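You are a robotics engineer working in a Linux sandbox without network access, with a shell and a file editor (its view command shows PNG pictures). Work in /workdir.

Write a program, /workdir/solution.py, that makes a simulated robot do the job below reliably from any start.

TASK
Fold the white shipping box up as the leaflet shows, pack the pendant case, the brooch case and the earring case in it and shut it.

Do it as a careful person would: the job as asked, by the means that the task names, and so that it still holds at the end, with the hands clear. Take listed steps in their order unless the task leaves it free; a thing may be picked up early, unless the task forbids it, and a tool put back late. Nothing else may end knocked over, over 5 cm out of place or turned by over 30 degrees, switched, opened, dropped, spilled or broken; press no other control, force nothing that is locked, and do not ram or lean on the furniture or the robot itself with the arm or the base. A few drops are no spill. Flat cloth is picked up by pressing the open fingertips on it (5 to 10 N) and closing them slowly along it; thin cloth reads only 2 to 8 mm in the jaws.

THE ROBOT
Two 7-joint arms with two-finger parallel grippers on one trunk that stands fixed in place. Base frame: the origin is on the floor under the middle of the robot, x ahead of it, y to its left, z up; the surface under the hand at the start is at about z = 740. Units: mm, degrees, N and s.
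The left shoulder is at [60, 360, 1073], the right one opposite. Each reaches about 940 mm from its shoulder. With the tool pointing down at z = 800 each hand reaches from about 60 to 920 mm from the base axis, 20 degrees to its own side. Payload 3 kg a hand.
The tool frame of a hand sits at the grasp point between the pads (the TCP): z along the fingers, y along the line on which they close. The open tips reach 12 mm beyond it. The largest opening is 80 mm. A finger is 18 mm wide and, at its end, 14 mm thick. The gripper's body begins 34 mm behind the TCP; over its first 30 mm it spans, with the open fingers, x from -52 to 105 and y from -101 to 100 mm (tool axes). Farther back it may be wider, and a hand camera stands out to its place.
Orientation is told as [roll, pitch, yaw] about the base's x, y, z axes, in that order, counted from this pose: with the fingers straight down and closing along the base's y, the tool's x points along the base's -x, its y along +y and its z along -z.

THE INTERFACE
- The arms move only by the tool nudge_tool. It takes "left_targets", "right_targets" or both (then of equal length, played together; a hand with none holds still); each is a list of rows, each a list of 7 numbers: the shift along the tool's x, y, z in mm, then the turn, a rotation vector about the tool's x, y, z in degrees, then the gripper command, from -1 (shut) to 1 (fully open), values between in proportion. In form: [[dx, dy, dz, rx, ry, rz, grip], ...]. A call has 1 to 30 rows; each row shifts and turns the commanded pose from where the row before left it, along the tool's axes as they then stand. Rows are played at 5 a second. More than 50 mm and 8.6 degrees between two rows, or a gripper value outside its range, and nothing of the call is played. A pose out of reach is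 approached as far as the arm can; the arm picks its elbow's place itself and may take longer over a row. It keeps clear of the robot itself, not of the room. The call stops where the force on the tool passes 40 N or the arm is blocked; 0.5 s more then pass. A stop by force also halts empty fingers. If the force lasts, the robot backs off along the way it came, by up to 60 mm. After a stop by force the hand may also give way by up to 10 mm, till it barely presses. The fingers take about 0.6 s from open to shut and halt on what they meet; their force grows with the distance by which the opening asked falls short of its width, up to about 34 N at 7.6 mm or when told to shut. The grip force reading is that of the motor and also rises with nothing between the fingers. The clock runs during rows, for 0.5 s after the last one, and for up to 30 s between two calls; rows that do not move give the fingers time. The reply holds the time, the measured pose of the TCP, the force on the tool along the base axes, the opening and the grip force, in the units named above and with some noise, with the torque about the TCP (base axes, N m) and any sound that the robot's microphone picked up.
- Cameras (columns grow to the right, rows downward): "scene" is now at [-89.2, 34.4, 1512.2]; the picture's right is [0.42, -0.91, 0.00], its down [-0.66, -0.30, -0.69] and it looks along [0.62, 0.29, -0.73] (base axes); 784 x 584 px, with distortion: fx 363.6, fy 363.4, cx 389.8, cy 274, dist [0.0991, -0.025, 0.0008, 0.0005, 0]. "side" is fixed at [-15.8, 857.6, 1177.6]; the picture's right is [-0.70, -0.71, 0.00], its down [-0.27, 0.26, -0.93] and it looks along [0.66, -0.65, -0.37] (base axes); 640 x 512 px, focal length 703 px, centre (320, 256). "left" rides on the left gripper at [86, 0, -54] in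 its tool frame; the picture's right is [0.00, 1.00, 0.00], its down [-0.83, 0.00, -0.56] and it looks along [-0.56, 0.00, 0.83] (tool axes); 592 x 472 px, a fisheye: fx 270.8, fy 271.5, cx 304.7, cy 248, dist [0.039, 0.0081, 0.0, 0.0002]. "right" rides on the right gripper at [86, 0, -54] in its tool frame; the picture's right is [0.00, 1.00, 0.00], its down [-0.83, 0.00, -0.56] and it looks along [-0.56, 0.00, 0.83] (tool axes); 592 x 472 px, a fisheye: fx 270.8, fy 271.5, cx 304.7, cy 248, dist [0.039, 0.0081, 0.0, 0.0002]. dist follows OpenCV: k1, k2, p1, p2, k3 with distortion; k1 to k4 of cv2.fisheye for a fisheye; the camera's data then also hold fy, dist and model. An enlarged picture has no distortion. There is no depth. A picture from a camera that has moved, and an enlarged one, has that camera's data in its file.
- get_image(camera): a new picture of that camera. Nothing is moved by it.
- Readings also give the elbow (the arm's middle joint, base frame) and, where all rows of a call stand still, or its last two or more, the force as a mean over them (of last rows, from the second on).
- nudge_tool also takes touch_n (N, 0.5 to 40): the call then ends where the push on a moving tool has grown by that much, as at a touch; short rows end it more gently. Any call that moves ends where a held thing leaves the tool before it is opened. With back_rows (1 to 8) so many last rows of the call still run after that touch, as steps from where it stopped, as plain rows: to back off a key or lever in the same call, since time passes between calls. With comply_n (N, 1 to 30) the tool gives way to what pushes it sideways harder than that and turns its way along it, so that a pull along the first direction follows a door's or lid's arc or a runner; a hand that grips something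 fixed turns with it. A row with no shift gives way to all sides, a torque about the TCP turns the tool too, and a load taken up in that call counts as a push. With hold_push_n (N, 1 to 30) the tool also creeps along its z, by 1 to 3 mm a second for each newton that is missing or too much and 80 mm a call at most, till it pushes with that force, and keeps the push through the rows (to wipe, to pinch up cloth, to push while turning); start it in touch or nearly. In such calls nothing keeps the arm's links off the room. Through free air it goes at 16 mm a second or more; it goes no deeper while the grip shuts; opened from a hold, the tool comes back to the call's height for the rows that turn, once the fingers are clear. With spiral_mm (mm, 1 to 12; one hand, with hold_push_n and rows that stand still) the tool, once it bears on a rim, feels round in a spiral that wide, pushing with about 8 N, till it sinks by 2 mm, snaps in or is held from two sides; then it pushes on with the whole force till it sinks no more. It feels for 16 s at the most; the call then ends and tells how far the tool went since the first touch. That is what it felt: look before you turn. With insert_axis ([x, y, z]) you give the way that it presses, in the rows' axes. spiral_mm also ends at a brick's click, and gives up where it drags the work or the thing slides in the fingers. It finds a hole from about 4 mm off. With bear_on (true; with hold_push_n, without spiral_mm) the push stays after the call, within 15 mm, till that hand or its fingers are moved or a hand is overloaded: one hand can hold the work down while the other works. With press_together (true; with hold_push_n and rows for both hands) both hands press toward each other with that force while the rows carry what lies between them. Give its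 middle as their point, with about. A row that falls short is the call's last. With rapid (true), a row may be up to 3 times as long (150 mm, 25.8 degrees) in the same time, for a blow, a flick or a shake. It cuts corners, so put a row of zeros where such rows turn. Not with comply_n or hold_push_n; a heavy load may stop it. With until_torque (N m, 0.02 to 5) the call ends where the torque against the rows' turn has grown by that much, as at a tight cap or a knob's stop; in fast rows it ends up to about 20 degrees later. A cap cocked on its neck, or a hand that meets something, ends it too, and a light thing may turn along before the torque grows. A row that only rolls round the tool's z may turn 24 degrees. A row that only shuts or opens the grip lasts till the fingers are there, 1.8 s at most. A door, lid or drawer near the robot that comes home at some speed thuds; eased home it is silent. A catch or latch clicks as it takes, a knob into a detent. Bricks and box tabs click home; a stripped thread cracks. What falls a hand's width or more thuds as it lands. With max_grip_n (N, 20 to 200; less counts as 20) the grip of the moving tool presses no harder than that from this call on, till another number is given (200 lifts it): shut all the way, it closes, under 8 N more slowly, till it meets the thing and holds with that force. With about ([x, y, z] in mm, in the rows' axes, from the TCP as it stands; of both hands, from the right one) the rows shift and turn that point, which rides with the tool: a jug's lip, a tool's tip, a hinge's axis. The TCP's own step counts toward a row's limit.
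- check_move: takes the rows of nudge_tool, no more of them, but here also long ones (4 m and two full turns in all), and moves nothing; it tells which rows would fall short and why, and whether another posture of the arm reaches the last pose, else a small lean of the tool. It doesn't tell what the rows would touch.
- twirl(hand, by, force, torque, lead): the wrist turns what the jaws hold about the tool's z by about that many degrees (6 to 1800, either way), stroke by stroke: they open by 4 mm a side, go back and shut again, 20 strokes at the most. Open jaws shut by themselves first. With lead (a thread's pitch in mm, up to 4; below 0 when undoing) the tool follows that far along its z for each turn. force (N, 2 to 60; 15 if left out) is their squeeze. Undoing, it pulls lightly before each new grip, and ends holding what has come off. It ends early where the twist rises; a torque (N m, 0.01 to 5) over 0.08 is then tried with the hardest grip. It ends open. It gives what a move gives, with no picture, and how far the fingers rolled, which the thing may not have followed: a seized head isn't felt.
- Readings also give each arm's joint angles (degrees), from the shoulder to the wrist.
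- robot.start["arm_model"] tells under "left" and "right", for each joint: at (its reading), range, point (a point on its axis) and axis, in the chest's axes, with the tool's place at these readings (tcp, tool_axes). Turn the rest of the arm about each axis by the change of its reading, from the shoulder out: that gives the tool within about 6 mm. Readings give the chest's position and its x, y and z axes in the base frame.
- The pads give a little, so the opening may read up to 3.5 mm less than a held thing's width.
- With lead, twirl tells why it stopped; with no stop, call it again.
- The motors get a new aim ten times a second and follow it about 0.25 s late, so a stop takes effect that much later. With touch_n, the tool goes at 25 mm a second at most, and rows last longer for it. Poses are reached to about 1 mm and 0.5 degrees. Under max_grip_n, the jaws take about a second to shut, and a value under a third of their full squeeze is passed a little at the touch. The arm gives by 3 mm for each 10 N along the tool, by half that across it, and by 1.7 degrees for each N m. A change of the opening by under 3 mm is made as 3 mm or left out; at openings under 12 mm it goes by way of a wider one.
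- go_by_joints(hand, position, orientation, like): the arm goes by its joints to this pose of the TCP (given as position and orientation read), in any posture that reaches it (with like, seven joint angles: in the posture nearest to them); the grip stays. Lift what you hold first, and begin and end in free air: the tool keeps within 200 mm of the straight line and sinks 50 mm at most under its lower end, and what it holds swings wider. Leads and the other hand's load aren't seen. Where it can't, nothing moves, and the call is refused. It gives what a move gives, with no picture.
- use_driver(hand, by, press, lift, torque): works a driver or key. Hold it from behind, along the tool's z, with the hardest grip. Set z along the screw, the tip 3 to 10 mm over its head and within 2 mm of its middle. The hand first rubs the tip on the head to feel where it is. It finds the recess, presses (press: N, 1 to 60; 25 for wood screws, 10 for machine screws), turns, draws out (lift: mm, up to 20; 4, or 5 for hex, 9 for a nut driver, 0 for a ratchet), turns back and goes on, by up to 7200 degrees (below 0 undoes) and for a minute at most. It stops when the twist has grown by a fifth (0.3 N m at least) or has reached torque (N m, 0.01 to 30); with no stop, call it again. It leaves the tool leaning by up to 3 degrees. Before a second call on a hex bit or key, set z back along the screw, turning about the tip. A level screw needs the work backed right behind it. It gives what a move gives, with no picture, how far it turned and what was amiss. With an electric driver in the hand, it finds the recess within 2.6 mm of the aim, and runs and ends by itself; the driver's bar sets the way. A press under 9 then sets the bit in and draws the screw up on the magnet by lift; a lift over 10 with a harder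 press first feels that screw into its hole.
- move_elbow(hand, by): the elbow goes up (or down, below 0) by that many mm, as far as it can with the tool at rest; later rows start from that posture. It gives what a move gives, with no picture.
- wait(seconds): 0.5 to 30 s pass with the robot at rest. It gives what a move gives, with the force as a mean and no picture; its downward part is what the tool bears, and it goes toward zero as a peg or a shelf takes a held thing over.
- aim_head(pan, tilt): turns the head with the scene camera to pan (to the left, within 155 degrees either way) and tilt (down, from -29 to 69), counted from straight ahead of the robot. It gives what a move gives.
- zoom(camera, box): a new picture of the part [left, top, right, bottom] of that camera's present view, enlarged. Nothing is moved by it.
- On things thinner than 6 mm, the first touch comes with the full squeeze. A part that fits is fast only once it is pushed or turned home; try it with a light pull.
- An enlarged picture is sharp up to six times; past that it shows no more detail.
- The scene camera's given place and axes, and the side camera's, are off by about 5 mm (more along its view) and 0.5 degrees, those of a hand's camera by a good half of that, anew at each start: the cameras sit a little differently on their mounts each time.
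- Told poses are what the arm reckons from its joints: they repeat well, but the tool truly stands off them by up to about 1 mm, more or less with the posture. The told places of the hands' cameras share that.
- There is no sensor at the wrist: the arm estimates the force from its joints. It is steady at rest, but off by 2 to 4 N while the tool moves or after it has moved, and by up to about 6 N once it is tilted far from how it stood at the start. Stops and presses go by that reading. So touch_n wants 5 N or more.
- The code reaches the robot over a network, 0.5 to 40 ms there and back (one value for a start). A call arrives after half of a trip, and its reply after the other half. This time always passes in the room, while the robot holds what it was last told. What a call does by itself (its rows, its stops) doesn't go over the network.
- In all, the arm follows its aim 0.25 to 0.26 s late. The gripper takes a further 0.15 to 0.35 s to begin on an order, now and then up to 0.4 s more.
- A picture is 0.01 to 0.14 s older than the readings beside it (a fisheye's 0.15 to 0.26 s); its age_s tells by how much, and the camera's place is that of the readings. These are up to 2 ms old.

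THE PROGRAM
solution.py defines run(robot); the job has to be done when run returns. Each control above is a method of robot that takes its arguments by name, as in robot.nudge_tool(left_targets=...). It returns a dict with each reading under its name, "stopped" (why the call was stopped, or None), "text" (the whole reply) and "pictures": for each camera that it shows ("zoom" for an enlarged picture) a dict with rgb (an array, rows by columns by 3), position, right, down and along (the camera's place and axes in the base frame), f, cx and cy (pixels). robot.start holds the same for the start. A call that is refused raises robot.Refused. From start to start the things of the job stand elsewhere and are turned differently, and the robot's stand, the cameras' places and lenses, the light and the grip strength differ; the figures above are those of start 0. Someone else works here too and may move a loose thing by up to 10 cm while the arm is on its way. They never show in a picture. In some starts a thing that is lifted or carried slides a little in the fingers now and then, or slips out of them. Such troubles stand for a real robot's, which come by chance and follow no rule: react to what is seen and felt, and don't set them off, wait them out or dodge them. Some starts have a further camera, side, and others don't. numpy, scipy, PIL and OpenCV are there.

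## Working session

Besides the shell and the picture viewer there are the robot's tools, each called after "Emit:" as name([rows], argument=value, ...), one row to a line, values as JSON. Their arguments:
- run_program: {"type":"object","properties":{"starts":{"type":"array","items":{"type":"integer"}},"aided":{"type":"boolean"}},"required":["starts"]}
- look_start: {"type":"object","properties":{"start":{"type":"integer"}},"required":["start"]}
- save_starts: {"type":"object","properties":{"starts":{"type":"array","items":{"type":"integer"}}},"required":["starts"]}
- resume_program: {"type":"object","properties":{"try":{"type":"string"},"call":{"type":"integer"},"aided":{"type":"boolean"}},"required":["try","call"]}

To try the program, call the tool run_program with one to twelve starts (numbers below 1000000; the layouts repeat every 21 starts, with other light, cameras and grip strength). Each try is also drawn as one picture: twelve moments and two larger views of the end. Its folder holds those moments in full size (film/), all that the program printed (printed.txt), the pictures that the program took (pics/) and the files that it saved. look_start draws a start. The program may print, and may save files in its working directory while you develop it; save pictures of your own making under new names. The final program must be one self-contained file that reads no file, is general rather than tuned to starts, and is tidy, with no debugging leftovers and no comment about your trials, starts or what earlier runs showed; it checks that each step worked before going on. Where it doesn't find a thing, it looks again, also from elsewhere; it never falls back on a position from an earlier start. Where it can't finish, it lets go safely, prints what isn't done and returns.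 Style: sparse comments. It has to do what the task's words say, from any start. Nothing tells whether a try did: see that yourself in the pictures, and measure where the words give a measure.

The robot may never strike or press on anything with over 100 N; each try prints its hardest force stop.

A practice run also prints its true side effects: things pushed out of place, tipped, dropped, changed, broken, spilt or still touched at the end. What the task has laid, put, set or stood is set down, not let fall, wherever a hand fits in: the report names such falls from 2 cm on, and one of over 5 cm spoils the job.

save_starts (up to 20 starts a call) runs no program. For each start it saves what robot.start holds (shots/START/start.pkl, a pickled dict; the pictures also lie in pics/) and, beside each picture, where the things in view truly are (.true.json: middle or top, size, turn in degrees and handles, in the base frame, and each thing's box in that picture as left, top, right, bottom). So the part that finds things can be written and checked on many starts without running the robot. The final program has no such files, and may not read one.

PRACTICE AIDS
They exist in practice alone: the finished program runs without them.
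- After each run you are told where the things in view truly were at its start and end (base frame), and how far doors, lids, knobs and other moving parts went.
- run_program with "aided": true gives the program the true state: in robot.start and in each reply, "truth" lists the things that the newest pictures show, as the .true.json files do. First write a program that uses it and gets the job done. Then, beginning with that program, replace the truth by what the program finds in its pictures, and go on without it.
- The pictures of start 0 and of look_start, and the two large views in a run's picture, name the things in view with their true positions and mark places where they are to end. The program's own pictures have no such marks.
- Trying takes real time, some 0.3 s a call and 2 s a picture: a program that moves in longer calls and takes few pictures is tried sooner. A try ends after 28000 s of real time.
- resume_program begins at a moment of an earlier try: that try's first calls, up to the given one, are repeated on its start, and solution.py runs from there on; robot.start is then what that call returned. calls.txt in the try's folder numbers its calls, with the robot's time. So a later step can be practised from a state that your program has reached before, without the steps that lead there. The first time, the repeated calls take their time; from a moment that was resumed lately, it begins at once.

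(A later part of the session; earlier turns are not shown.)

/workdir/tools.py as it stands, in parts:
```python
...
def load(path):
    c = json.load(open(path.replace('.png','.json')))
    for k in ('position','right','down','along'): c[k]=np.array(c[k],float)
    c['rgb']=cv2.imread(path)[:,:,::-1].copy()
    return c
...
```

```bash
cd /workdir && cat old/base.py && cat tools.py && cat exp.py && ls runs | tail -30
```

```text
import numpy as np, cv2, pickle, time, re
from scipy.spatial.transform import Rotation as Rot
np.set_printoptions(precision=1, suppress=True, linewidth=160)
HANDS = ('left', 'right')
R0 = np.diag([-1.0, 1.0, -1.0])
def rpy(r, p, y):
    return Rot.from_euler('xyz', [r, p, y], degrees=True).as_matrix() @ R0
def rot(axis, deg):
    return Rot.from_euler(axis, deg, degrees=True).as_matrix()
def V(*a): return np.array(a, float)

def project(c, P):
    d = np.asarray(P, float) - c['position']
    x, y, z = d @ c['right'], d @ c['down'], d @ c['along']
    k = c.get('dist')
    if c.get('model') == 'fisheye':
        r = np.hypot(x, y) + 1e-9
        t = np.arctan2(r, z)
        td = t * (1 + k[0]*t**2 + k[1]*t**4 + k[2]*t**6 + k[3]*t**8)
        a, b = x/r*td, y/r*td
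    else:
        a, b = x/z, y/z
        if k is not None:
            r2 = a*a + b*b
            s = 1 + k[0]*r2 + k[1]*r2**2 + k[4]*r2**3
            a, b = a*s + 2*k[2]*a*b + k[3]*(r2+2*a*a), b*s + k[2]*(r2+2*b*b) + 2*k[3]*a*b
    return np.stack([a*c['f'] + c['cx'], b*c.get('fy', c['f']) + c['cy']], -1)

class Bot:
    def __init__(s, robot):
        s.r = robot; s.last = robot.start
        s.cmd = {}; s.press = {}; s.seen = {h: 0 for h in HANDS}
        for h in HANDS:
            s.cmd[h] = [*s.pose(h), float(np.clip(robot.start[h+'_grip_width'], 0, 80))]
        s.verbose = True; s.strict = True
    def pose(s, h):
        return np.array(s.last[h+'_position'], float), rpy(*s.last[h+'_orientation'])
    def force(s, h): return np.array(s.last[h+'_contact_force'], float)
    def sync(s, h):
        s.cmd[h][0], s.cmd[h][1] = s.pose(h)
        s.seen[h] = 0
    def trim(s, h):
        """In free air the reading tells where the command stands."""
        s.seen[h] += 1
        g = max(1/s.seen[h], 0.35)
        (p, R), c = s.pose(h), s.cmd[h]
        c[0] = c[0] + g*(p - c[0])
        c[1] = c[1] @ Rot.from_rotvec(g*Rot.from_matrix(c[1].T @ R).as_rotvec()).as_matrix()
    def wait(s, t=0.5):
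        s.last = s.r.wait(seconds=t)
    def play(s, paths, step=30, ang=6, settle=0, tag='', free=False, tries=6, **kw):
        """paths: hand -> list of (p, R, w), equally long; None keeps a value."""
        rows = {h: [] for h in paths}; poses = {h: [] for h in paths}
        cur = {h: list(s.cmd[h]) for h in paths}
        for h in paths: s.press.pop(h, None)
        for k in range(len(next(iter(paths.values())))):
            tgt = {h: [cur[h][i] if v is None else v for i, v in enumerate(paths[h][k])] for h in paths}
            rv = {h: Rot.from_matrix(cur[h][1].T @ tgt[h][1]).as_rotvec(degrees=True) for h in paths}
            n = int(max(1, *[np.ceil(max(np.linalg.norm(tgt[h][0]-cur[h][0])/step, np.linalg.norm(rv[h])/ang) - 1e-6) for h in paths]))
            for h in paths:
                p, R, w = p0, Ra, w0 = cur[h]
                for i in range(1, n+1):
                    aim = Ra @ Rot.from_rotvec(rv[h]*i/n, degrees=True).as_matrix()
                    dp = np.round(R.T @ (p0 + (tgt[h][0]-p0)*i/n - p), 1)
                    dr = np.round(Rot.from_matrix(R.T @ aim).as_rotvec(degrees=True), 1)
                    p, R, w = p + R @ dp, R @ Rot.from_rotvec(dr, degrees=True).as_matrix(), w0 + (tgt[h][2]-w0)*i/n
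                    rows[h].append([float(x) for x in (*dp, *dr, np.clip(w/40-1, -1, 1))])
                    poses[h].append([p, R, w])
                cur[h] = [p, R, w]
        for h in paths:
            rows[h] += [[0.0]*6 + [rows[h][-1][6]]]*settle; poses[h] += [poses[h][-1]]*settle
        N = len(rows[h])
        for i in range(0, N, 30):
            s.last = s.r.nudge_tool(**{h+'_targets': rows[h][i:i+30] for h in paths}, **kw)
            for h in paths: s.cmd[h] = list(poses[h][min(i+30, N)-1])
            if kw.get('hold_push_n'):
                for h in paths: s.sync(h)
            if s.last['stopped']: break
        why = s.last['stopped']
        if free and not why:
            for h in paths: s.trim(h)
        if s.verbose and (tag or why or 'reach' in s.last['text']):
            for h in paths: s.show(h, tag)
        if why:
            for h in HANDS: s.sync(h)
            row = re.search(r'row (\d+)', why)
            k = min(i + (int(row.group(1)) if row else 1), N) - 1
            for h in paths: s.cmd[h][2] = poses[h][k][2]
            for h, c in list(s.press.items()):
                del s.press[h]
                if s.play({h: [c]}, step=2.5): s.press[h] = c
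            if 'left the tool' in why and tries:
                return s.play({h: poses[h][k:] for h in paths}, step*1.5, ang*1.05 if ang < 8 else ang, 0, tag, free, tries-1, **kw)
        if s.strict and (why or 'out of reach' in s.last['text']): raise RuntimeError('fault')
        return not why
    def show(s, h, tag=''):
        l = s.last
        extra = [x for x in l['text'].split('\n') if any(k in x.lower() for k in ('sound', 'click', 'thud', 'short', 'heard', 'reach', 'leant'))]
        Rr = Rot.from_matrix(s.cmd[h][1].T @ s.pose(h)[1]).magnitude()*57.3
        print(f"{l['t']:.1f} {tag} {h[0]} p{V(*l[h+'_position'])} e{s.pose(h)[0]-s.cmd[h][0]} {Rr:.1f} F{s.force(h)} w{l[h+'_grip_width']}", (l['stopped'] or '')[:90], *extra)
    def go(s, h, p=None, R=None, w=None, **kw):
        return s.play({h: [(None if p is None else V(*p), R, w)]}, **kw)
    def by(s, h, d, w=None, **kw):
        return s.go(h, s.cmd[h][0]+V(*d), None, w, **kw)
    def look(s, cam, P=None, size=None):
        if P is None:
            r = s.r.get_image(camera=cam); s.cams = getattr(s, 'cams', {}); s.cams[cam] = r['pictures'][cam]
        else:
            c = getattr(s, 'cams', {}).get(cam)
            if c is None or cam in HANDS: c = s.look(cam)
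            u, v = project(c, P); k = size/2*c['f']/np.linalg.norm(V(*P)-c['position'])
            H, W = c['rgb'].shape[:2]
            r = s.r.zoom(camera=cam, box=[int(max(0, u-k)), int(max(0, v-k*.75)), int(min(W-1, u+k)), int(min(H-1, v+k*.75))])
        s.truth = r.get('truth', [])
        return r['pictures'][cam if P is None else 'zoom']
    def peek(s, tag, P, size=420, cams=('side', 'scene')):
        th = {}
        for cam in cams:
            s.look(cam, P, size)
            th.update({t['name'].replace('white shipping box', '').strip(): t for t in s.truth})
        box = th.get('')
        print('   PEEK', tag, box and (box['centre'], box['yaw'], box['tilt']), {''.join(w[:2] for w in k.split()): t['now'] for k, t in th.items() if 'now' in t})
        return th
import cv2, json, numpy as np, glob
def load(path):
    c = json.load(open(path.replace('.png','.json')))
    for k in ('position','right','down','along'): c[k]=np.array(c[k],float)
    c['rgb']=cv2.imread(path)[:,:,::-1].copy()
    return c
def proj(c,P):
    P=np.asarray(P,float); d=P-c['position']
    x,y,z=d@c['right'],d@c['down'],d@c['along']
    k=c.get('dist'); fy=c.get('fy',c['f'])
    if c.get('model')=='fisheye':
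        r=np.hypot(x,y)+1e-9; t=np.arctan2(r,z); td=t*(1+k[0]*t**2+k[1]*t**4+k[2]*t**6+k[3]*t**8)
        a,b=x/r*td,y/r*td
    else:
        a,b=x/z,y/z
        if k is not None:
            r2=a*a+b*b; s=1+k[0]*r2+k[1]*r2**2+k[4]*r2**3
            a,b=a*s+2*k[2]*a*b+k[3]*(r2+2*a*a), b*s+k[2]*(r2+2*b*b)+2*k[3]*a*b
    return np.stack([a*c['f']+c['cx'],b*fy+c['cy']],-1)
def ortho(c,x0,x1,y0,y1,z,s):
    X,Y=np.meshgrid(np.arange(x1,x0,-1/s),np.arange(y1,y0,-1/s),indexing='ij')
    uv=proj(c,np.stack([X,Y,np.full_like(X,z)],-1)).astype(np.float32)
    return cv2.remap(c['rgb'],uv[...,0],uv[...,1],cv2.INTER_CUBIC)
def grid(im,x0,x1,y0,y1,s,step=20):
    im=im.copy()
    for x in range(int(np.ceil(x0/step))*step,x1,step):
        v=int((x1-x)*s); cv2.line(im,(0,v),(12,v),(255,0,0),1); cv2.putText(im,str(x),(12,v+4),0,.4,(255,0,0),1)
        for y in range(int(np.ceil(y0/step))*step,y1,step): cv2.circle(im,(int((y1-y)*s),v),1,(255,0,0),-1)
    for y in range(int(np.ceil(y0/step))*step,y1,step):
        u=int((y1-y)*s); cv2.putText(im,str(y),(u-10,12),0,.4,(255,0,0),1)
    return im
def save(p,im): cv2.imwrite(p,np.ascontiguousarray(im[:,:,::-1]))
def montage(paths,out,cols=3,w=None,rot=False,label=True):
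    ims=[]
    for p in paths:
        im=cv2.imread(p)
        if rot: im=im[::-1,::-1].copy()
        if w: im=cv2.resize(im,(w,int(im.shape[0]*w/im.shape[1])),interpolation=cv2.INTER_AREA)
        if label: cv2.putText(im,p.split('/')[-1][:-4],(4,16),0,.5,(0,0,255),1)
        ims.append(im)
    H=max(i.shape[0] for i in ims); W=max(i.shape[1] for i in ims)
    rows=(len(ims)+cols-1)//cols; M=np.zeros((rows*H,cols*W,3),np.uint8)
    for k,im in enumerate(ims): M[k//cols*H:k//cols*H+im.shape[0],k%cols*W:k%cols*W+im.shape[1]]=im
    cv2.imwrite(out,M)
def run(robot):
    import time, pickle
    t0 = time.time()
    a = Arms(robot)
    robot.aim_head(pan=15, tilt=45)
    def both(l, r, **k): a.play({'left': [l], 'right': [r]}, **k)
    def snap(tag):
        out = None
        for h in HANDS:
            r = robot.get_image(camera=h)
            for t in r.get('truth', []):
                if t['name'] == 'white shipping box': out = t
        print(tag, out and (out['centre'], out['yaw']), a.pose('left').p, a.pose('right').p, round(time.time()-t0))
        return out
    both(Pose(vec(450, 400, 1000), attitude(0), 80), Pose(vec(450, -250, 1000), attitude(0), 80), step=45, settle=2, free=True)
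    robot.get_image(camera='scene')
    both(Pose(vec(560, 270, 930)), Pose(vec(560, -30, 930)), step=45, settle=2, free=True)
    b = snap('first')
    for it in range(3):
        C = vec(*b['centre'][:2], 740.6); A = turn([0, 0, b['yaw']+180])
        d = vec(500, 40, 740.6) - C
        if np.linalg.norm(d) < 6: break
        g = [vec(0, 95, 0), vec(0, -185, 0)]
        p = [C + A @ x for x in g]; q = [C + d + x for x in g]
        both(*[Pose(x + UP*21) for x in p], settle=1, free=True)
        both(*[Pose(x + UP*11) for x in p], step=2, settle=2)
        print('press', a.pose('left').p, a.pose('right').p, a.force('left'), a.force('right'))
        q = [x + (y-x)*1.3 for x, y in zip(p, q)]
        both(*[Pose(x + UP*11) for x in q], step=10, settle=1)
        both(*[Pose(x + UP*30) for x in q], step=5)
        both(Pose(vec(490, 190, 930)), Pose(vec(490, -110, 930)), step=45, settle=2, free=True)
        b = snap('drag')
    both(Pose(vec(500, 230, 930), attitude(-90)), Pose(vec(500, -150, 930), attitude(90)), step=45, angle=8, settle=2, free=True); snap('y90')
    both(Pose(vec(500, 200, 930), attitude(-180)), Pose(vec(500, -120, 930), attitude(180)), step=45, angle=8, settle=2, free=True); snap('y180')
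    print(a.reply['left_elbow'], a.reply['right_elbow'])
    robot.zoom(camera='right', box=[150, 120, 450, 360]); robot.zoom(camera='left', box=[150, 120, 450, 360])
029_start0
030_start0
031_start0
032_start0
033_start0
034_start0
035_start0
036_start0
037_start0
038_start0
039_start0
040_start0
041_start0
042_start0
043_start0
044_start0
045_start0
046_start0
047_start0
048_start0
049_start0
050_start0
051_start0
052_start0
053_start0
054_start0
055_start0
056_start19
056_start2
056_start6
```

```bash
cd /workdir && for r in 040 044 047 050 053 054 055; do for d in runs/${r}_start0; do echo "=== $d"; sed -n '/^def run/,$p' $d/solution.py | head -50; done; done 2>/dev/null | head -300
```

```text
=== runs/040_start0
def run(robot):
    j = Job(robot); b = j.b
    j.C = V(504, -7, 740.6); j.locate('start')
    j.over('left', (0, 170), 0, w=44)
    j.hold('right', 0, -98, 90, rot('x', 20), push=26)
    j.roll_front()
=== runs/044_start0
def run(robot):
    j = Job(robot); b = j.b
    j.C = V(504, -7, 740.6); j.locate('start')
    j.over('right', (-55, -304), 0, w=0)
    j.hold('left', 0, -142, 90, rot('x', -42), push=28)
    j.crease('right', (-52, -253, 0), (0, -1, 0), 38, 0, 70, dwell=3)
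    j.grip_front(); j.locate('grip')
    j.raise_back()
    j.lay_back()
=== runs/047_start0
def run(robot):
    j = Job(robot); b = j.b
    j.C = V(504, -7, 740.6); j.locate('start')
    j.C = V(510, -9, 740.6)
    j.locate = lambda *a, f=j.locate, **k: (f(*a, **k), setattr(j, 'C', V(510, -9.5, 740.6)))
    b.cmd['left'][0][2] -= 10; b.press['left'] = list(b.cmd['left']); b.go('left', step=2)
    j.fold_flap()
    j.over('right', (0, -330), 90, w=0)
    j.rise('left')
    j.locate('unheld', ('side', 'scene'), (0, -100, 20), 500)
    j.grip_front()
    j.locate('end', ('side', 'scene'), (0, -100, 20), 500)
=== runs/050_start0
def run(robot):
    j = s = Job(robot); b = j.b; h = 'right'
    j.C = V(494, 72, 740.6)
    b.cmd['left'][0][2] -= 2.6; b.press['left'] = list(b.cmd['left'])
    R = rot('x', 45) @ rpy(0, 0, -90)
    def pose(hinge, t, r):
        d, n = V(0, -cos(t), sin(t)), V(0, -sin(t), -cos(t))
        low = min((R @ V(x, 0, TIP) for x in (-8, 8)), key=lambda c: c @ n)
        return (V(*hinge) + d*r + n*1.5 - low, R, 0)
    top = (0, -72, 49.5)
    j.locate = lambda *a, f=j.locate, **k: (f(*a, **k), setattr(j, 'C', V(494, 72, 740.6)), setattr(j, 'A', np.eye(3)))
    for t in range(123, 150, 3):
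        s.path(h, [pose(top, t, 97)], step=2.5, settle=2, tag=f't{t}')
        s.locate('', ('side', 'scene'), at=(-92, -50, 50), size=90)
        if np.linalg.norm(b.force(h)) > 15: break
    b.look('scene', j.P(92, -50, 50), 90)
=== runs/053_start0
def run(robot):
    j = Job(robot); b = j.b
    j.C = V(495, 70, 740.6)
    b.cmd['left'][0][2] -= 10; b.press['left'] = list(b.cmd['left'])
    C = j.C.copy()
    j.locate = lambda *a, f=j.locate, **k: (f(*a, **k), setattr(j, 'C', C))
    for k in (-1, 1):
        j.press_over('right', (k*92, -205, 0), (k, 0, 0), 39, 90, now=80, top=162, r=31)
    j.fold_flap(top=112)
    j.over('right', (0, -330), 90, w=0)
    j.rise('left')
    del j.locate
    j.locate('unheld')
    j.hold_rim(); j.locate('rim')
    j.shut_lid()
=== runs/054_start0
def run(robot):
    j = Job(robot); b = j.b
    j.C = V(494, 72, 740.6)
    b.cmd['left'][0][2] -= 5.9; b.press['left'] = list(b.cmd['left'])
    j.shut_lid()
=== runs/055_start0
def run(robot):
    j = Job(robot); b = j.b
    j.C = V(494, 72, 740.6)
    b.cmd['left'][0][2] -= 5.9; b.press['left'] = list(b.cmd['left'])
    j.shut_lid()
```

View /workdir/start0/pics/000_scene.png

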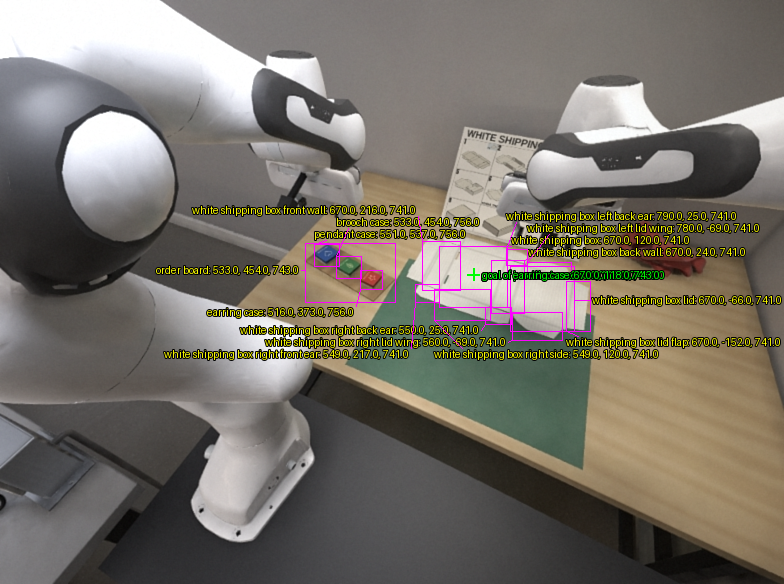

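```bash
cd /workdir && for r in 030 031 032 033 034 035 036 037 038 039 041 042 043 045 046 051 052; do for d in runs/${r}_start0; do echo "=== $d"; sed -n '/^def run/,$p' $d/solution.py | head -40; done; done 2>/dev/null | cut -c1-200 | head -220; sed -n '/def shut_lid/,/def grip_front/p' runs/054_start0/solution.py | head -30
```

```text
=== runs/030_start0
def run(robot):
    j = Job(robot); b = j.b
    j.C = V(505, -5, 740.6); j.locate('start')
    j.roll_front()
    j.rise('right')
=== runs/031_start0
def run(robot):
    j = Job(robot); b = j.b
    j.C = V(505, -5, 740.6); j.locate('start')
    j.hold('right', 0, -57, 90, rot('x', 22), w=26, push=24)
    j.locate('held', at=(0,-40,30), size=260)
    j.start_front()
    j.roll_front()
    j.rise('right')
    j.locate('end')
=== runs/032_start0
def run(robot):
    j = Job(robot); b = j.b
    j.C = V(505, -5, 740.6); j.locate('start')
    j.hold('right', 0, -36, 90, w=80, push=26)
    j.locate('held', at=(0,-40,30), size=260)
    j.start_front()
    j.hold('right', 0, -98, 90, rot('x', 20), push=26)
    j.roll_front()
    j.locate('end', ('side','scene'), at=(0,60,30), size=260)
=== runs/033_start0
def run(robot):
    j = Job(robot); b = j.b
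    j.C = V(504, -7, 740.6); j.locate('start')
    j.hold('left', 0, 150, 90, rot('x', -35), push=26)
    j.press_over('right', (97, 0, 0), (1, 0, 0), 48, 90, r=41, top=140, force=22)
    j.press_over('right', (-97, 0, 0), (-1, 0, 0), 48, 90, r=41, top=140, force=10, dwell=28)
    b.wait(20)
    j.locate('end', ('side', 'scene'))
=== runs/034_start0
def run(robot):
    j = Job(robot); b = j.b
    j.C = V(504, -7, 740.6); j.locate('start')
    j.fold_ear('right', -1, -1, 0)
    j.fold_ear('right', 1, -1, 180, start=-45)
    j.over('right', (0, -200), 90, z=150)
    print(b.last['right_elbow'], b.last['right_joint angles'])
    j.park('left')
    j.hold('right', 0, -160, 90, rot('x', 20), push=26)
    j.fold_ear('left', -1, 1, 0)
    j.fold_ear('left', 1, 1, -180, start=-45)
    j.rise('right')
    j.locate('end', ('side', 'scene'))
=== runs/035_start0
def run(robot):
    j = Job(robot); b = j.b
    j.C = V(504, -7, 740.6); j.locate('start')
    j.over('left', (0, 200), 0, w=0)
    j.hold('right', 0, -36, 90, w=60, push=26)
    j.locate('held', at=(0,-40,30), size=260)
    j.start_front()
    j.raise_front()
    j.hold('right', 0, -98, 90, rot('x', 20), push=26)
    j.roll_front()
=== runs/036_start0
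def run(robot):
    j = Job(robot); b = j.b
    j.C = V(504, -7, 740.6); j.locate('start')
    j.over('left', (0, 200), 0, w=0)
    j.hold('right', 0, -48, 90, w=50, push=28)
    j.start_front()
    j.raise_front()
=== runs/037_start0
def run(robot):
    j = Job(robot); b = j.b
    j.C = V(504, -7, 740.6); j.locate('start')
    j.over('left', (0, 170), 0, w=44)
    j.hold('right', 0, -98, 90, rot('x', 20), push=26)
    j.roll_front()
=== runs/038_start0
def run(robot):
    j = Job(robot); b = j.b
    j.C = V(504, -7, 740.6); j.locate('start')
    j.over('left', (0, 170), 0, w=44)
    j.hold('right', 0, -98, 90, rot('x', 20), push=26)
    j.roll_front()
=== runs/039_start0
def run(robot):
    j = s = Job(robot); b = j.b; h = 'left'; bc = j.by_corner
    j.C = V(504, -7, 740.6); j.locate('start')
    b.by('right', (0, 0, -8), step=2.5)
    for v in (50, 54, 58, 63.5):
        s.path(h, [bc((0, v, 14.5), 0, 73.5-v)], step=0.8, settle=3, tag=f'v{v}')
        s.locate('', at=(0, 60, 30), size=260)
    s.to(h, w=0, settle=5, tag='shut'); s.locate('', at=(0, 60, 30), size=260)
    print(b.last['text'])
    s.to(h, w=30, settle=3); s.rise(h)
    s.locate('free', ('side', 'scene'), (0, 60, 30), 260)
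=== runs/041_start0
def run(robot):
    j = Job(robot); b = j.b
    j.C = V(504, -7, 740.6); j.locate('start')
    j.over('right', (0, -304), 0, w=0)
    j.hold('left', 0, -142, 90, rot('x', -42), push=28)
    j.locate('held')
    for k in (-1, 1):
        j.crease('right', (k*92, -205, 0), (k, 0, 0), 39, 90, 146)
        j.over('right', (k*100, -260), 90)
    hinge = j.crease('right', (0, -253, 0), (0, -1, 0), 38, 0, 90)
    j.path('right', [((0, -310, 45), None, None)]); j.rise('right')
    j.hold('left', 0, 71, 90, rot('x', -42), push=20, top=51)
    j.press_over('right', hinge, (0, -1, 0), 38, 0, r=30, top=178)
=== runs/042_start0
def run(robot):
    j = Job(robot); b = j.b
    j.C = V(510, -5, 740.6); j.locate('start')
    b.cmd['left'][0] = b.cmd['left'][0] - V(0, 0, 7.7); c = list(b.cmd['left']); b.press['left'] = c
    j.raise_lid()
    j.shut_lid()
=== runs/043_start0
def run(robot):
    j = Job(robot); b = j.b
    j.C = V(504, -7, 740.6); j.locate('start')
    j.grip_front(); j.locate('grip')
    j.crease('right', (0, -253, 0), (0, -1, 0), 38, 0, 70, dwell=3)
    j.raise_back()
    j.lay_back()
=== runs/045_start0
def run(robot):
    j = Job(robot); b = j.b
    j.C = V(504, -7, 740.6); j.locate('start')
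    b.cmd['left'][2] = 0
    j.let_go('left')
    j.hold('left', 0, -142, 90, rot('x', -42), push=28)
    j.locate('held')
    j.crease('right', (-92, -205, 0), (-1, 0, 0), 39, 90, 146)
    j.crease('right', (92, -205, 0), (1, 0, 0), 39, 90, 146)
    j.locate('wings')
    j.grip_front(); j.locate('grip')
    j.press_over('right', (0, -253, 0), (0, -1, 0), 38, 0, now=35, top=178, r=30)
    j.locate('end', ('side', 'scene'), (0, -150, 20), 400)
=== runs/046_start0
def run(robot):
    j = Job(robot); b = j.b
    j.C = V(504, -7, 740.6); j.locate('start')
    b.cmd['left'][2] = 0
    j.let_go('left')
    j.over('right', (-140, -250), 90, w=0)
    j.hold('left', 0, -142, 90, rot('x', -42), push=28)
    j.locate('held')
    j.crease('right', (-92, -205, 0), (-1, 0, 0), 39, 90, 146)
    j.crease('right', (92, -205, 0), (1, 0, 0), 39, 90, 146)
    j.locate('wings')
    j.over('right', (0, -310), 0, w=0)
    j.grip_front(); j.locate('grip')
    j.press_over('right', (0, -253, 0), (0, -1, 0), 38, 0, now=35, top=178, r=30)
    j.locate('end', ('side', 'scene'), (0, -150, 20), 400)
=== runs/051_start0
def run(robot):
    j = Job(robot); b = j.b
    j.C = V(495, 70, 740.6); j.locate('start')
    b.cmd['left'][2] = 0
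    j.let_go('left')
    C = j.C.copy() - V(0, 1, 0)
    j.locate = lambda *a, f=j.locate, **k: (f(*a, **k), setattr(j, 'C', C))
    j.hold('left', 0, -142, 90, rot('x', -42), push=28, top=3)
    for k in (-1, 1):
        j.press_over('right', (k*92, -205, 0), (k, 0, 0), 39, 90, now=80, top=162, r=31)
    j.over('right', (0, -330), 90, w=0)
    j.rise('left')
    del j.locate
    j.locate('unheld')
    j.hold_rim(); j.locate('rim')
    j.shut_lid()
=== runs/052_start0
def run(robot):
    j = s = Job(robot); b = j.b; h = 'right'
    j.C = V(494, 73, 740.6)
    b.cmd['left'][0][2] -= 2.0; b.press['left'] = list(b.cmd['left'])
    p0 = b.cmd[h][0].copy()
    for k in range(6):
        b.by(h, (0, 0, -2), step=1, settle=2, tag='down')
        s.locate('', at=(0, 0, 40), size=330)
        if np.linalg.norm(b.force(h)) > 12: break
    p1 = b.cmd[h][0].copy()
    for T in (10, 30, 60):
        for _ in range(max(1, T//30)): b.wait(min(T, 30))
        b.show(h, 'held')
        b.go(h, p0 + V(0, -6, 45), step=5, tag='off')
        s.locate('off', at=(0, 0, 40), size=330)
        b.wait(10)
        s.locate('10 s', at=(0, 0, 40), size=330)
        if T < 60: b.go(h, p0, step=5); b.go(h, p1, step=1.5)
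    def shut_lid(s, h='right', r=72):
        R = rot('x', 45) @ rpy(0, 0, -90)
        def pose(hinge, t, r):
            d, n = V(0, -cos(t), sin(t)), V(0, -sin(t), -cos(t))
            low = min((R @ V(x, 0, TIP)) @ n for x in (-8, 8))
            mid = R @ V(0, 0, TIP)
            return (V(*hinge) + d*r + n*(1.5 - low + mid @ n) - mid, R, 0)
        low = (0, -72, 1.5); top = (0, -72, 49.5)
        s.over(h, pose(low, 4, 200)[0], -90, rot('x', 45), 0, z=130)
        s.path(h, [pose(low, 5, 200)], settle=1, free=True)
        s.path(h, [pose(low, 7, 170), pose(low, 12, 160)], step=8, tag='in'); s.locate('in')
        s.path(h, [pose(low, t, np.interp(t, (50, 88), (160, r+50))) for t in np.arange(16, 89, 4)], step=12, tag='up'); s.locate('up')
        C, A = s.C, s.A
        def see(tag=''): s.locate(tag, at=(0, 30, 50), size=260); s.C, s.A = C, A
        s.path(h, [pose(top, t, r) for t in range(95, 146, 5)], step=5, settle=1, tag='145'); see()
        Q = rot('x', -30) @ rpy(0, 0, -90)
        def corner(v, z): return (V(0, v, z) - Q @ V(-8, 0, TIP), Q, 80)
        s.b.by('left', (0, 10, 10), step=5); s.path('left', [corner(105, 85)], step=10)
        s.path(h, [pose(top, t, r) for t in (150, 155, 159.5)], step=5, settle=1, tag='160'); see()
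        def push(f, a=20.5, at=30):
            return corner(-72 + 133*cos(a) + at*cos(a-f) - 1.5*sin(a-f), 49.5 + 133*sin(a) + at*sin(a-f) + 1.5*cos(a-f))
        s.path('left', [push(50)] + [push(f) for f in range(55, 106, 5)], step=4, settle=1, tag='push'); see()
        for a, at in ((18.5, 30), (16.5, 27), (14, 22)):
            s.b.play({k: [(s.P(*p), s.A @ Rk, w)] for k, (p, Rk, w) in (('left', push(103, a, at)), (h, pose(top, 180-a, r)))}, step=2, settle=1, tag='both'); see()
        s.path('left', [corner(75, 62), corner(110, 90)], step=5); see()
        for t in (172, 178, 182, 186):
            s.path(h, [pose(top, t, r)], step=2, settle=2, tag=f't{t}'); see()
        s.b.wait(3)
        s.b.by(h, (0, 0, 90), step=10, tag='off'); see()
        s.b.wait(30)
```

```bash
cd /workdir && for r in 034 036 037 040 044; do echo "== $r"; cut -c1-170 runs/${r}_start0/printed.txt | head -70; done
```

```text
== 034
   # start (504.0, -7.0, 742.0, 5.0, 0) lbe=-43 lfe=-43 ls=96 rbe=-17 rfe=-17 rs=89
208.5 ear45 r p[ 442.  -120.9  766.5] e[-0.   0.6 -0.1] 0.2 F[-2.1 -1.  -1. ] w0.0 
   # 45 (504.0, -7.0, 742.0, 5.0, 0) rbe=44 rs=92
212.5 ear r p[448.4 -49.1 763.7] e[0.6 1.1 0.1] 0.2 F[ 0.5 -1.5  0. ] w0.0 
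   # over (505.0, -7.0, 742.0, 5.0, 0) rbe=142 rs=86
   # free (505.0, -7.0, 742.0, 5.0, 0) rbe=84 rs=85
   elbow right [214.9, -377.1, 1360.2] [181.9, -320.1, 1373.0]
236.7 ear45 r p[ 586.4 -109.5  767. ] e[ 0.5 -0.5  0.4] 0.4 F[-0.6 -1.  -0.5] w0.0 
   # 45 (505.0, -7.0, 742.0, 5.0, 0) lbe=42 ls=93
240.7 ear r p[568.5 -39.4 765.2] e[0.7 0.3 1.6] 0.5 F[-2.4 -3.   3.9] w0.0 
   # over (505.0, -7.0, 741.0, 5.0, 0) lbe=153 ls=92
   # free (505.0, -7.0, 742.0, 5.0, 0) lbe=91 ls=90
[183.9, -344.9, 1374.8] [-12.5, 8.6, 30.1, 140.0, -7.8, 32.4, -71.0]
   elbow right [212.3, -361.9, 1362.1] [210.9, -362.1, 1362.0]
265.0 hold r p[ 519.3 -166.3  757.2] e[0.4 0.1 9.3] 0.4 F[-8.  -0.5 26. ] w79.6 
272.2 ear45 l p[424.4  94.7 767.1] e[ 0.3 -0.3  0.5] 0.2 F[-0.4  2.4  1. ] w0.0 
   # 45 (504.0, -6.0, 742.0, 5.0, 0) rfe=47 rs=92
276.1 ear l p[441.2  26.3 764. ] e[-0.  -0.4  0.4] 0.2 F[ 3.8 -0.1  0.3] w0.0 
   # over (504.0, -6.0, 742.0, 5.0, 0) rfe=142 rs=86
   # free (504.0, -6.0, 742.0, 5.0, 0) rfe=84 rs=85
   elbow left [280.8, 392.1, 1312.1] [225.0, 286.9, 1346.0]
301.1 ear45 l p[565.9 108.2 766.4] e[-0.  -0.3 -0.2] 0.3 F[ 4.3  1.2 -1.1] w0.0 
   # 45 (504.0, -6.0, 742.0, 5.0, 0) lfe=44 ls=92
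305.0 ear l p[560.   37.  763.4] e[-0.2 -0.2 -0.2] 0.2 F[0.6 1.4 0.5] w0.0 
   # over (504.0, -6.0, 742.0, 5.0, 0) lfe=141 ls=87
   # free (504.0, -6.0, 742.0, 5.0, 0) lfe=83 ls=86
   # end (504.0, -7.0, 742.0, 5.0, 0) 
== 036
   # start (504.0, -7.0, 742.0, 5.0, 0) lbe=91 lfe=83 ls=86 rbe=84 rfe=84
   elbow right [212.2, -366.1, 1362.0] [212.2, -366.1, 1362.0]
330.5 hold r p[508.7 -53.5 755.2] e[ 0.5  1.3 10. ] 0.2 F[-9.3 -3.  24. ] w49.3 
335.5 touch l p[488.  177.6 753. ] e[-0.1  3.3  0.1] 0.2 F[ 1.3 11.7  0.5] w0.0 
339.0 one l p[489.1 168.6 785.7] e[0.1 4.7 0.1] 0.3 F[ 0.9 11.1  1.7] w0.0 
   # one (506.0, -7.0, 741.0, 5.0, 0) fw=6 iw=13 rs=85 wt=14
340.6 one l p[490.6 158.7 793.3] e[-1.1  2.8  0.7] 0.2 F[-3.3  9.7  2.9] w0.0 
   # one (506.0, -7.0, 741.0, 5.0, 0) fw=0 iw=16 wt=35
341.9 one l p[491.4 150.7 798.2] e[-1.   2.8  1.6] 0.1 F[-3.6 10.2  8.1] w0.0 
   # one (506.0, -7.0, 741.0, 5.0, 0) wt=46
   # rest (507.0, -7.0, 741.0, 5.0, 0) iw=4 wt=23
356.8 in l p[493.9 156.4 762.4] e[0.4 9.1 3.7] 0.1 F[-2.9 21.  10. ] w0.0 
   # in (507.0, -8.0, 741.0, 4.0, 0) iw=9 wt=30
358.5 up l p[497.7 123.4 786.3] e[-0.1  1.  -0.3] 0.3 F[ 2.5  5.9 -2.2] w0.0 
   # up (508.0, -10.0, 741.0, 4.0, 0) fw=32 wt=36
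360.3 up l p[501.6  94.1 804. ] e[0.8 0.7 1.2] 0.3 F[ 1.3  5.7 -0.4] w0.0 
   # up (508.0, -10.0, 741.0, 4.0, 0) fw=65 lfe=86 rfe=85 wt=35
362.2 up l p[503.   67.7 805.5] e[0.3 1.6 1.2] 0.3 F[2.1 5.6 2.7] w0.0 
   # up (508.0, -9.0, 741.0, 4.0, 0) fw=91 iw=8 lfe=91 rfe=92 wt=33
364.6 top l p[506.   38.1 811.1] e[1.  3.  3.6] 0.4 F[-0.8  9.6  8.8] w0.0 
   # top (508.0, -9.0, 741.0, 4.0, 0) fw=92 iw=15 lfe=113 rfe=105 wt=66
   # rest (508.0, -9.0, 741.0, 4.0, 0) fw=52 iw=6 lfe=84 rfe=84 wt=39
== 037
   # start (508.0, -9.0, 741.0, 4.0, 0) fw=52 iw=6 lbe=91 lfe=84 ls=86 rbe=84 rfe=84 rs=85 wt=39
   elbow right [229.1, -359.0, 1351.9] [218.0, -331.0, 1358.1]
387.0 hold r p[ 515.9 -106.7  757.3] e[1.  0.1 9.4] 0.3 F[-6.4 -1.2 25.9] w79.8 
393.2 wall l p[502.8  65.9 824.1] e[0.  0.2 0.7] 0.1 F[2.6 2.9 1.6] w44.0 
   # wall (507.0, -8.0, 742.0, 4.0, 0) fw=91 iw=8 lfe=93 rfe=94 wt=52
394.5 top l p[502.6  62.5 810.9] e[0.5 0.8 1.1] 0.3 F[2.4 4.6 1.6] w44.0 
   # top (507.0, -8.0, 741.0, 4.0, 0) iw=11 lfe=94 rfe=95 wt=62
395.9 top l p[502.4  59.8 800.1] e[0.1 0.6 2.6] 0.3 F[1.4 2.  6. ] w44.0 
   # top (507.0, -8.0, 741.0, 4.0, 0) iw=14 lfe=95 ls=87 rfe=97 rs=87 wt=72
397.5 b105 l p[503.   56.6 794.8] e[0.5 0.9 3.3] 0.7 F[-1.1  2.4  8.5] w40.9 
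   #  (507.0, -8.0, 741.0, 4.0, 0) iw=16 ls=88 rs=88 wt=82
399.0 b120 l p[503.5  52.6 788.5] e[ 0.8 -0.7  2.5] 0.6 F[0.8 1.5 5.4] w34.9 
   #  (507.0, -8.0, 741.0, 4.0, 0) iw=14 lfe=92 ls=90 rfe=90 rs=90 wt=97
400.6 b135 l p[503.6  51.5 785.2] e[ 0.8 -0.1  5.3] 0.3 F[-0.8  3.6 10.5] w29.9 
   #  (507.0, -8.0, 741.0, 4.0, 0) iw=25 lfe=91 wt=98
401.9 b150 l p[503.8  53.3 779.4] e[1.1 0.5 5.1] 0.4 F[ 0.7  5.8 11.3] w24.2 
   #  (507.0, -8.0, 741.0, 4.0, 0) iw=46
403.1 b165 l p[503.9  55.3 777.8] e[ 1.4 -0.3  6.2] 0.6 F[ 1.8  0.8 11.9] w19.0 
   #  (507.0, -8.0, 741.0, 4.0, 0) iw=59 lfe=90 wt=97
404.4 b180 l p[503.7  56.2 777.6] e[ 1.5 -3.7  7.5] 0.9 F[ 1.  -3.6 14.9] w18.4 
   #  (507.0, -8.0, 741.0, 4.0, 0) fw=90 iw=61
   # free (507.0, -8.0, 741.0, 4.0, 0) fw=52 iw=34 lfe=88 rfe=87 wt=56
== 040
   # start (508.0, -9.0, 741.0, 4.0, 0) fw=52 iw=6 lbe=91 lfe=84 ls=86 rbe=84 rfe=84 rs=85 wt=39
   elbow right [228.1, -357.9, 1353.0] [217.0, -330.9, 1358.2]
387.0 hold r p[ 515.4 -106.6  757.5] e[0.6 0.2 9.6] 0.2 F[-8.7 -1.9 26.6] w79.8 
395.9 top l p[504.4  46.2 797.5] e[0.2 0.5 1.3] 0.5 F[2.5 2.8 4. ] w47.1 
   # top (507.0, -8.0, 741.0, 4.0, 0) fw=91 iw=14 lfe=97 ls=87 rfe=98 rs=87 wt=76
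400.2 down l p[504.5  52.9 772.7] e[1.6 1.2 4.4] 1.3 F[2.7 0.4 1.2] w27.9 stopped in row 18 (left hand): the held thing left the tool; the commanded pose is now the
402.6 down l p[503.   52.9 770.5] e[0.1 1.2 2.3] 0.5 F[6.  3.8 8.1] w28.3 
   #  (508.0, -6.0, 741.0, 4.0, 0) iw=56 lfe=90 ls=90 rfe=90 rs=90 wt=98
404.4 shut l p[502.6  56.2 770.6] e[-0.3  4.5  2.4] 0.5 F[-0.6  9.7 10.2] w20.9 
   #  (508.0, -6.0, 741.0, 4.0, 0) iw=84 lfe=92 rfe=92 wt=80
406.1 t0 l p[502.5  60.8 770.5] e[-1.   3.   4.9] 0.5 F[-6.   8.3 14.8] w9.2 
   #  (509.0, -7.0, 741.0, 4.0, 0) iw=109 lfe=90 rfe=90 wt=71
407.9 t7 l p[502.5  61.  770.2] e[-1.8  0.7  4.7] 1.6 F[-5.1  2.1 13.6] w10.2 
   #  (509.0, -7.0, 741.0, 4.0, 0) 
409.6 t14 l p[502.4  61.5 769.8] e[-1.7 -1.3  4.6] 1.7 F[-1.7 -2.2 12.8] w12.5 
   #  (509.0, -7.0, 741.0, 4.0, 0) iw=111 wt=69
412.2 t0 l p[502.7  60.8 768.6] e[-1.5 -0.   3. ] 0.3 F[-0.6  2.1  8.2] w9.3  heard: click, click
   #  (509.0, -7.0, 741.0, 4.0, 0) iw=100 wt=81
   # free (509.0, -7.0, 741.0, 4.0, 0) fw=90 iw=98
== 044
   # start (509.0, -7.0, 741.0, 4.0, 0) fw=90 iw=98 lbe=91 ls=90 rbe=84 rs=90 wt=81
   elbow right [148.1, -350.8, 1387.0] [147.0, -351.0, 1387.9]
428.0 hold l p[ 519.6 -149.7  757.8] e[ 0.7 -1.  10.3] 0.4 F[-4.6  6.3 21.7] w79.8 
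   elbow right [147.0, -351.0, 1387.9] [147.0, -351.0, 1387.9]
   elbow right [150.0, -352.9, 1387.1] [150.0, -352.9, 1387.1]
   felt 1.2 2.2 [-1.7 -6.1 -0.3]
438.8 one r p[ 477.  -303.9  780.6] e[-0.4 -3.3  1.1] 0.2 F[-3.4 -9.6  3.5] w0.0 
   # one (509.0, -7.0, 742.0, 4.0, 0) lf=44
   # rest (509.0, -7.0, 742.0, 4.0, 0) lf=20
446.4 up r p[ 477.4 -292.8  779.6] e[ 0.6 -0.8  0.3] 0.1 F[ 1.4 -4.5 -2.5] w0.0 
   # up (509.0, -7.0, 742.0, 4.0, 0) lf=65
   # free (509.0, -7.0, 742.0, 4.0, 0) lf=35
461.9 front l p[504.2  60.6 776.8] e[-0.  -0.7  3.2] 0.2 F[-1.8 -0.4  8.3] w9.5 
   # grip (508.0, -8.0, 742.0, 4.0, 0) 
   elbow right [169.0, -355.1, 1380.8] [169.0, -355.1, 1380.8]
   elbow right [234.0, -394.1, 1347.2] [234.0, -394.1, 1347.2]
472.1 in r p[ 527.9 -288.   785.6] e[ 0.4 -0.1  0.2] 0.1 F[-0.2  0.1 -2. ] w0.0 
   # in (509.0, -7.0, 742.0, 4.0, 0) l=4 lf=37
475.1 up r p[ 524.5 -225.9  890.9] e[ 0.2 -0.1 -0.5] 0.1 F[-0.1 -2.9 -0.7] w0.0 
   # up (509.0, -7.0, 744.0, 4.0, 2) fw=90 l=14 rbe=84
479.2 up r p[512.1 -55.9 938.9] e[-0.3  0.1  0.3] 0.1 F[ 0.2 -1.7  3.4] w0.0 
   # up (509.0, -7.0, 741.0, 4.0, 0) bw=89 fw=90 l=12
   # rest (509.0, -7.0, 741.0, 4.0, 0) bw=35 l=0 lf=35
   elbow right [158.0, -371.0, 1383.8] [159.0, -371.1, 1384.0]
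494.3 down r p[ 410.2 -197.9  759.7] e[ 0.1 -0.1 -0.2] 0.1 F[-1.  -1.   2.2] w0.0 
   # down (509.0, -7.0, 741.0, 4.0, 0) bw=4 l=-3
   # rest (509.0, -7.0, 741.0, 4.0, 0) bw=9
```

```bash
cd /workdir && python3 - <<'E'
import json,glob
d=json.load(open(glob.glob('shots/0/pics/*scene*.true.json')[0]))
for t in (d if isinstance(d,list) else d.get('things',d)):
    print({k:v for k,v in t.items() if k not in('box',)})
E
```

```text
{'name': 'white shipping box', 'centre': [670.0, 120.0, 741.0], 'size': [193.0, 143.0, 3.0], 'yaw': -180.0, 'tilt': 0, 'foot_top_z': [740.0, 743.0]}
{'name': 'pendant case', 'centre': [551.0, 537.0, 756.0], 'size': [54.0, 54.0, 20.0], 'yaw': 163.0, 'tilt': 0, 'foot_top_z': [746.0, 766.0]}
{'name': 'white shipping box inside', 'top': [670.0, 118.0, 743.0], 'size': [166.0, 106.0], 'yaw': -180.0}
{'name': 'brooch case', 'centre': [533.0, 454.0, 756.0], 'size': [50.0, 50.0, 20.0], 'yaw': 168.0, 'tilt': 0, 'foot_top_z': [746.0, 766.0]}
{'name': 'earring case', 'centre': [516.0, 373.0, 756.0], 'size': [44.0, 44.0, 20.0], 'yaw': 173.0, 'tilt': 0, 'foot_top_z': [746.0, 766.0]}
{'name': 'white shipping box right back ear', 'centre': [550.0, 25.0, 741.0], 'handles': [[554.0, 4.0, 741.0]], 'moves': 'turns', 'axis': [-1.0, 0.0, 0.0], 'pivot': [549.0, 52.0, 741.0], 'now': 0.0, 'shut_open': [90.0, 0.0]}
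{'name': 'white shipping box right lid wing', 'centre': [560.0, -69.0, 741.0], 'handles': [[546.0, -80.0, 741.0]], 'moves': 'turns', 'axis': [0.0, 1.0, 0.0], 'pivot': [578.0, -66.0, 741.0], 'now': 0.0, 'shut_open': [90.0, 0.0]}
{'name': 'order board', 'centre': [533.0, 454.0, 743.0], 'size': [100.0, 260.0, 6.0], 'yaw': 168.0, 'tilt': 0, 'foot_top_z': [740.0, 746.0]}
{'name': 'white shipping box right side', 'centre': [549.0, 120.0, 741.0], 'moves': 'turns', 'axis': [0.0, 1.0, 0.0], 'pivot': [573.0, 120.0, 741.0], 'now': 0.0, 'shut_open': [90.0, 0.0]}
{'name': 'white shipping box back wall', 'centre': [670.0, 24.0, 741.0], 'moves': 'turns', 'axis': [-1.0, 0.0, 0.0], 'pivot': [670.0, 48.0, 741.0], 'now': -0.0, 'shut_open': [90.0, 0.0]}
{'name': 'white shipping box lid', 'centre': [670.0, -66.0, 741.0], 'moves': 'turns', 'axis': [-1.0, 0.0, 0.0], 'pivot': [670.0, 0.0, 741.0], 'now': 0.0, 'shut_open': [90.0, 0.0]}
{'name': 'white shipping box lid flap', 'centre': [670.0, -152.0, 741.0], 'handles': [[670.0, -165.0, 741.0]], 'moves': 'turns', 'axis': [-1.0, 0.0, 0.0], 'pivot': [670.0, -133.0, 741.0], 'now': 0.0, 'shut_open': [90.0, 0.0]}
{'name': 'white shipping box right front ear', 'centre': [549.0, 217.0, 741.0], 'handles': [[554.0, 240.0, 741.0]], 'moves': 'turns', 'axis': [1.0, 0.0, 0.0], 'pivot': [549.0, 188.0, 741.0], 'now': -0.0, 'shut_open': [90.0, 0.0]}
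{'name': 'white shipping box left lid wing', 'centre': [780.0, -69.0, 741.0], 'handles': [[794.0, -80.0, 741.0]], 'moves': 'turns', 'axis': [0.0, -1.0, 0.0], 'pivot': [762.0, -66.0, 741.0], 'now': 0.0, 'shut_open': [90.0, 0.0]}
{'name': 'white shipping box left back ear', 'centre': [790.0, 25.0, 741.0], 'handles': [[781.0, 4.0, 741.0]], 'moves': 'turns', 'axis': [-1.0, 0.0, 0.0], 'pivot': [791.0, 52.0, 741.0], 'now': 0.0, 'shut_open': [90.0, 0.0]}
{'name': 'white shipping box front wall', 'centre': [670.0, 216.0, 741.0], 'moves': 'turns', 'axis': [1.0, 0.0, 0.0], 'pivot': [670.0, 192.0, 741.0], 'now': -0.0, 'shut_open': [90.0, 0.0]}
```

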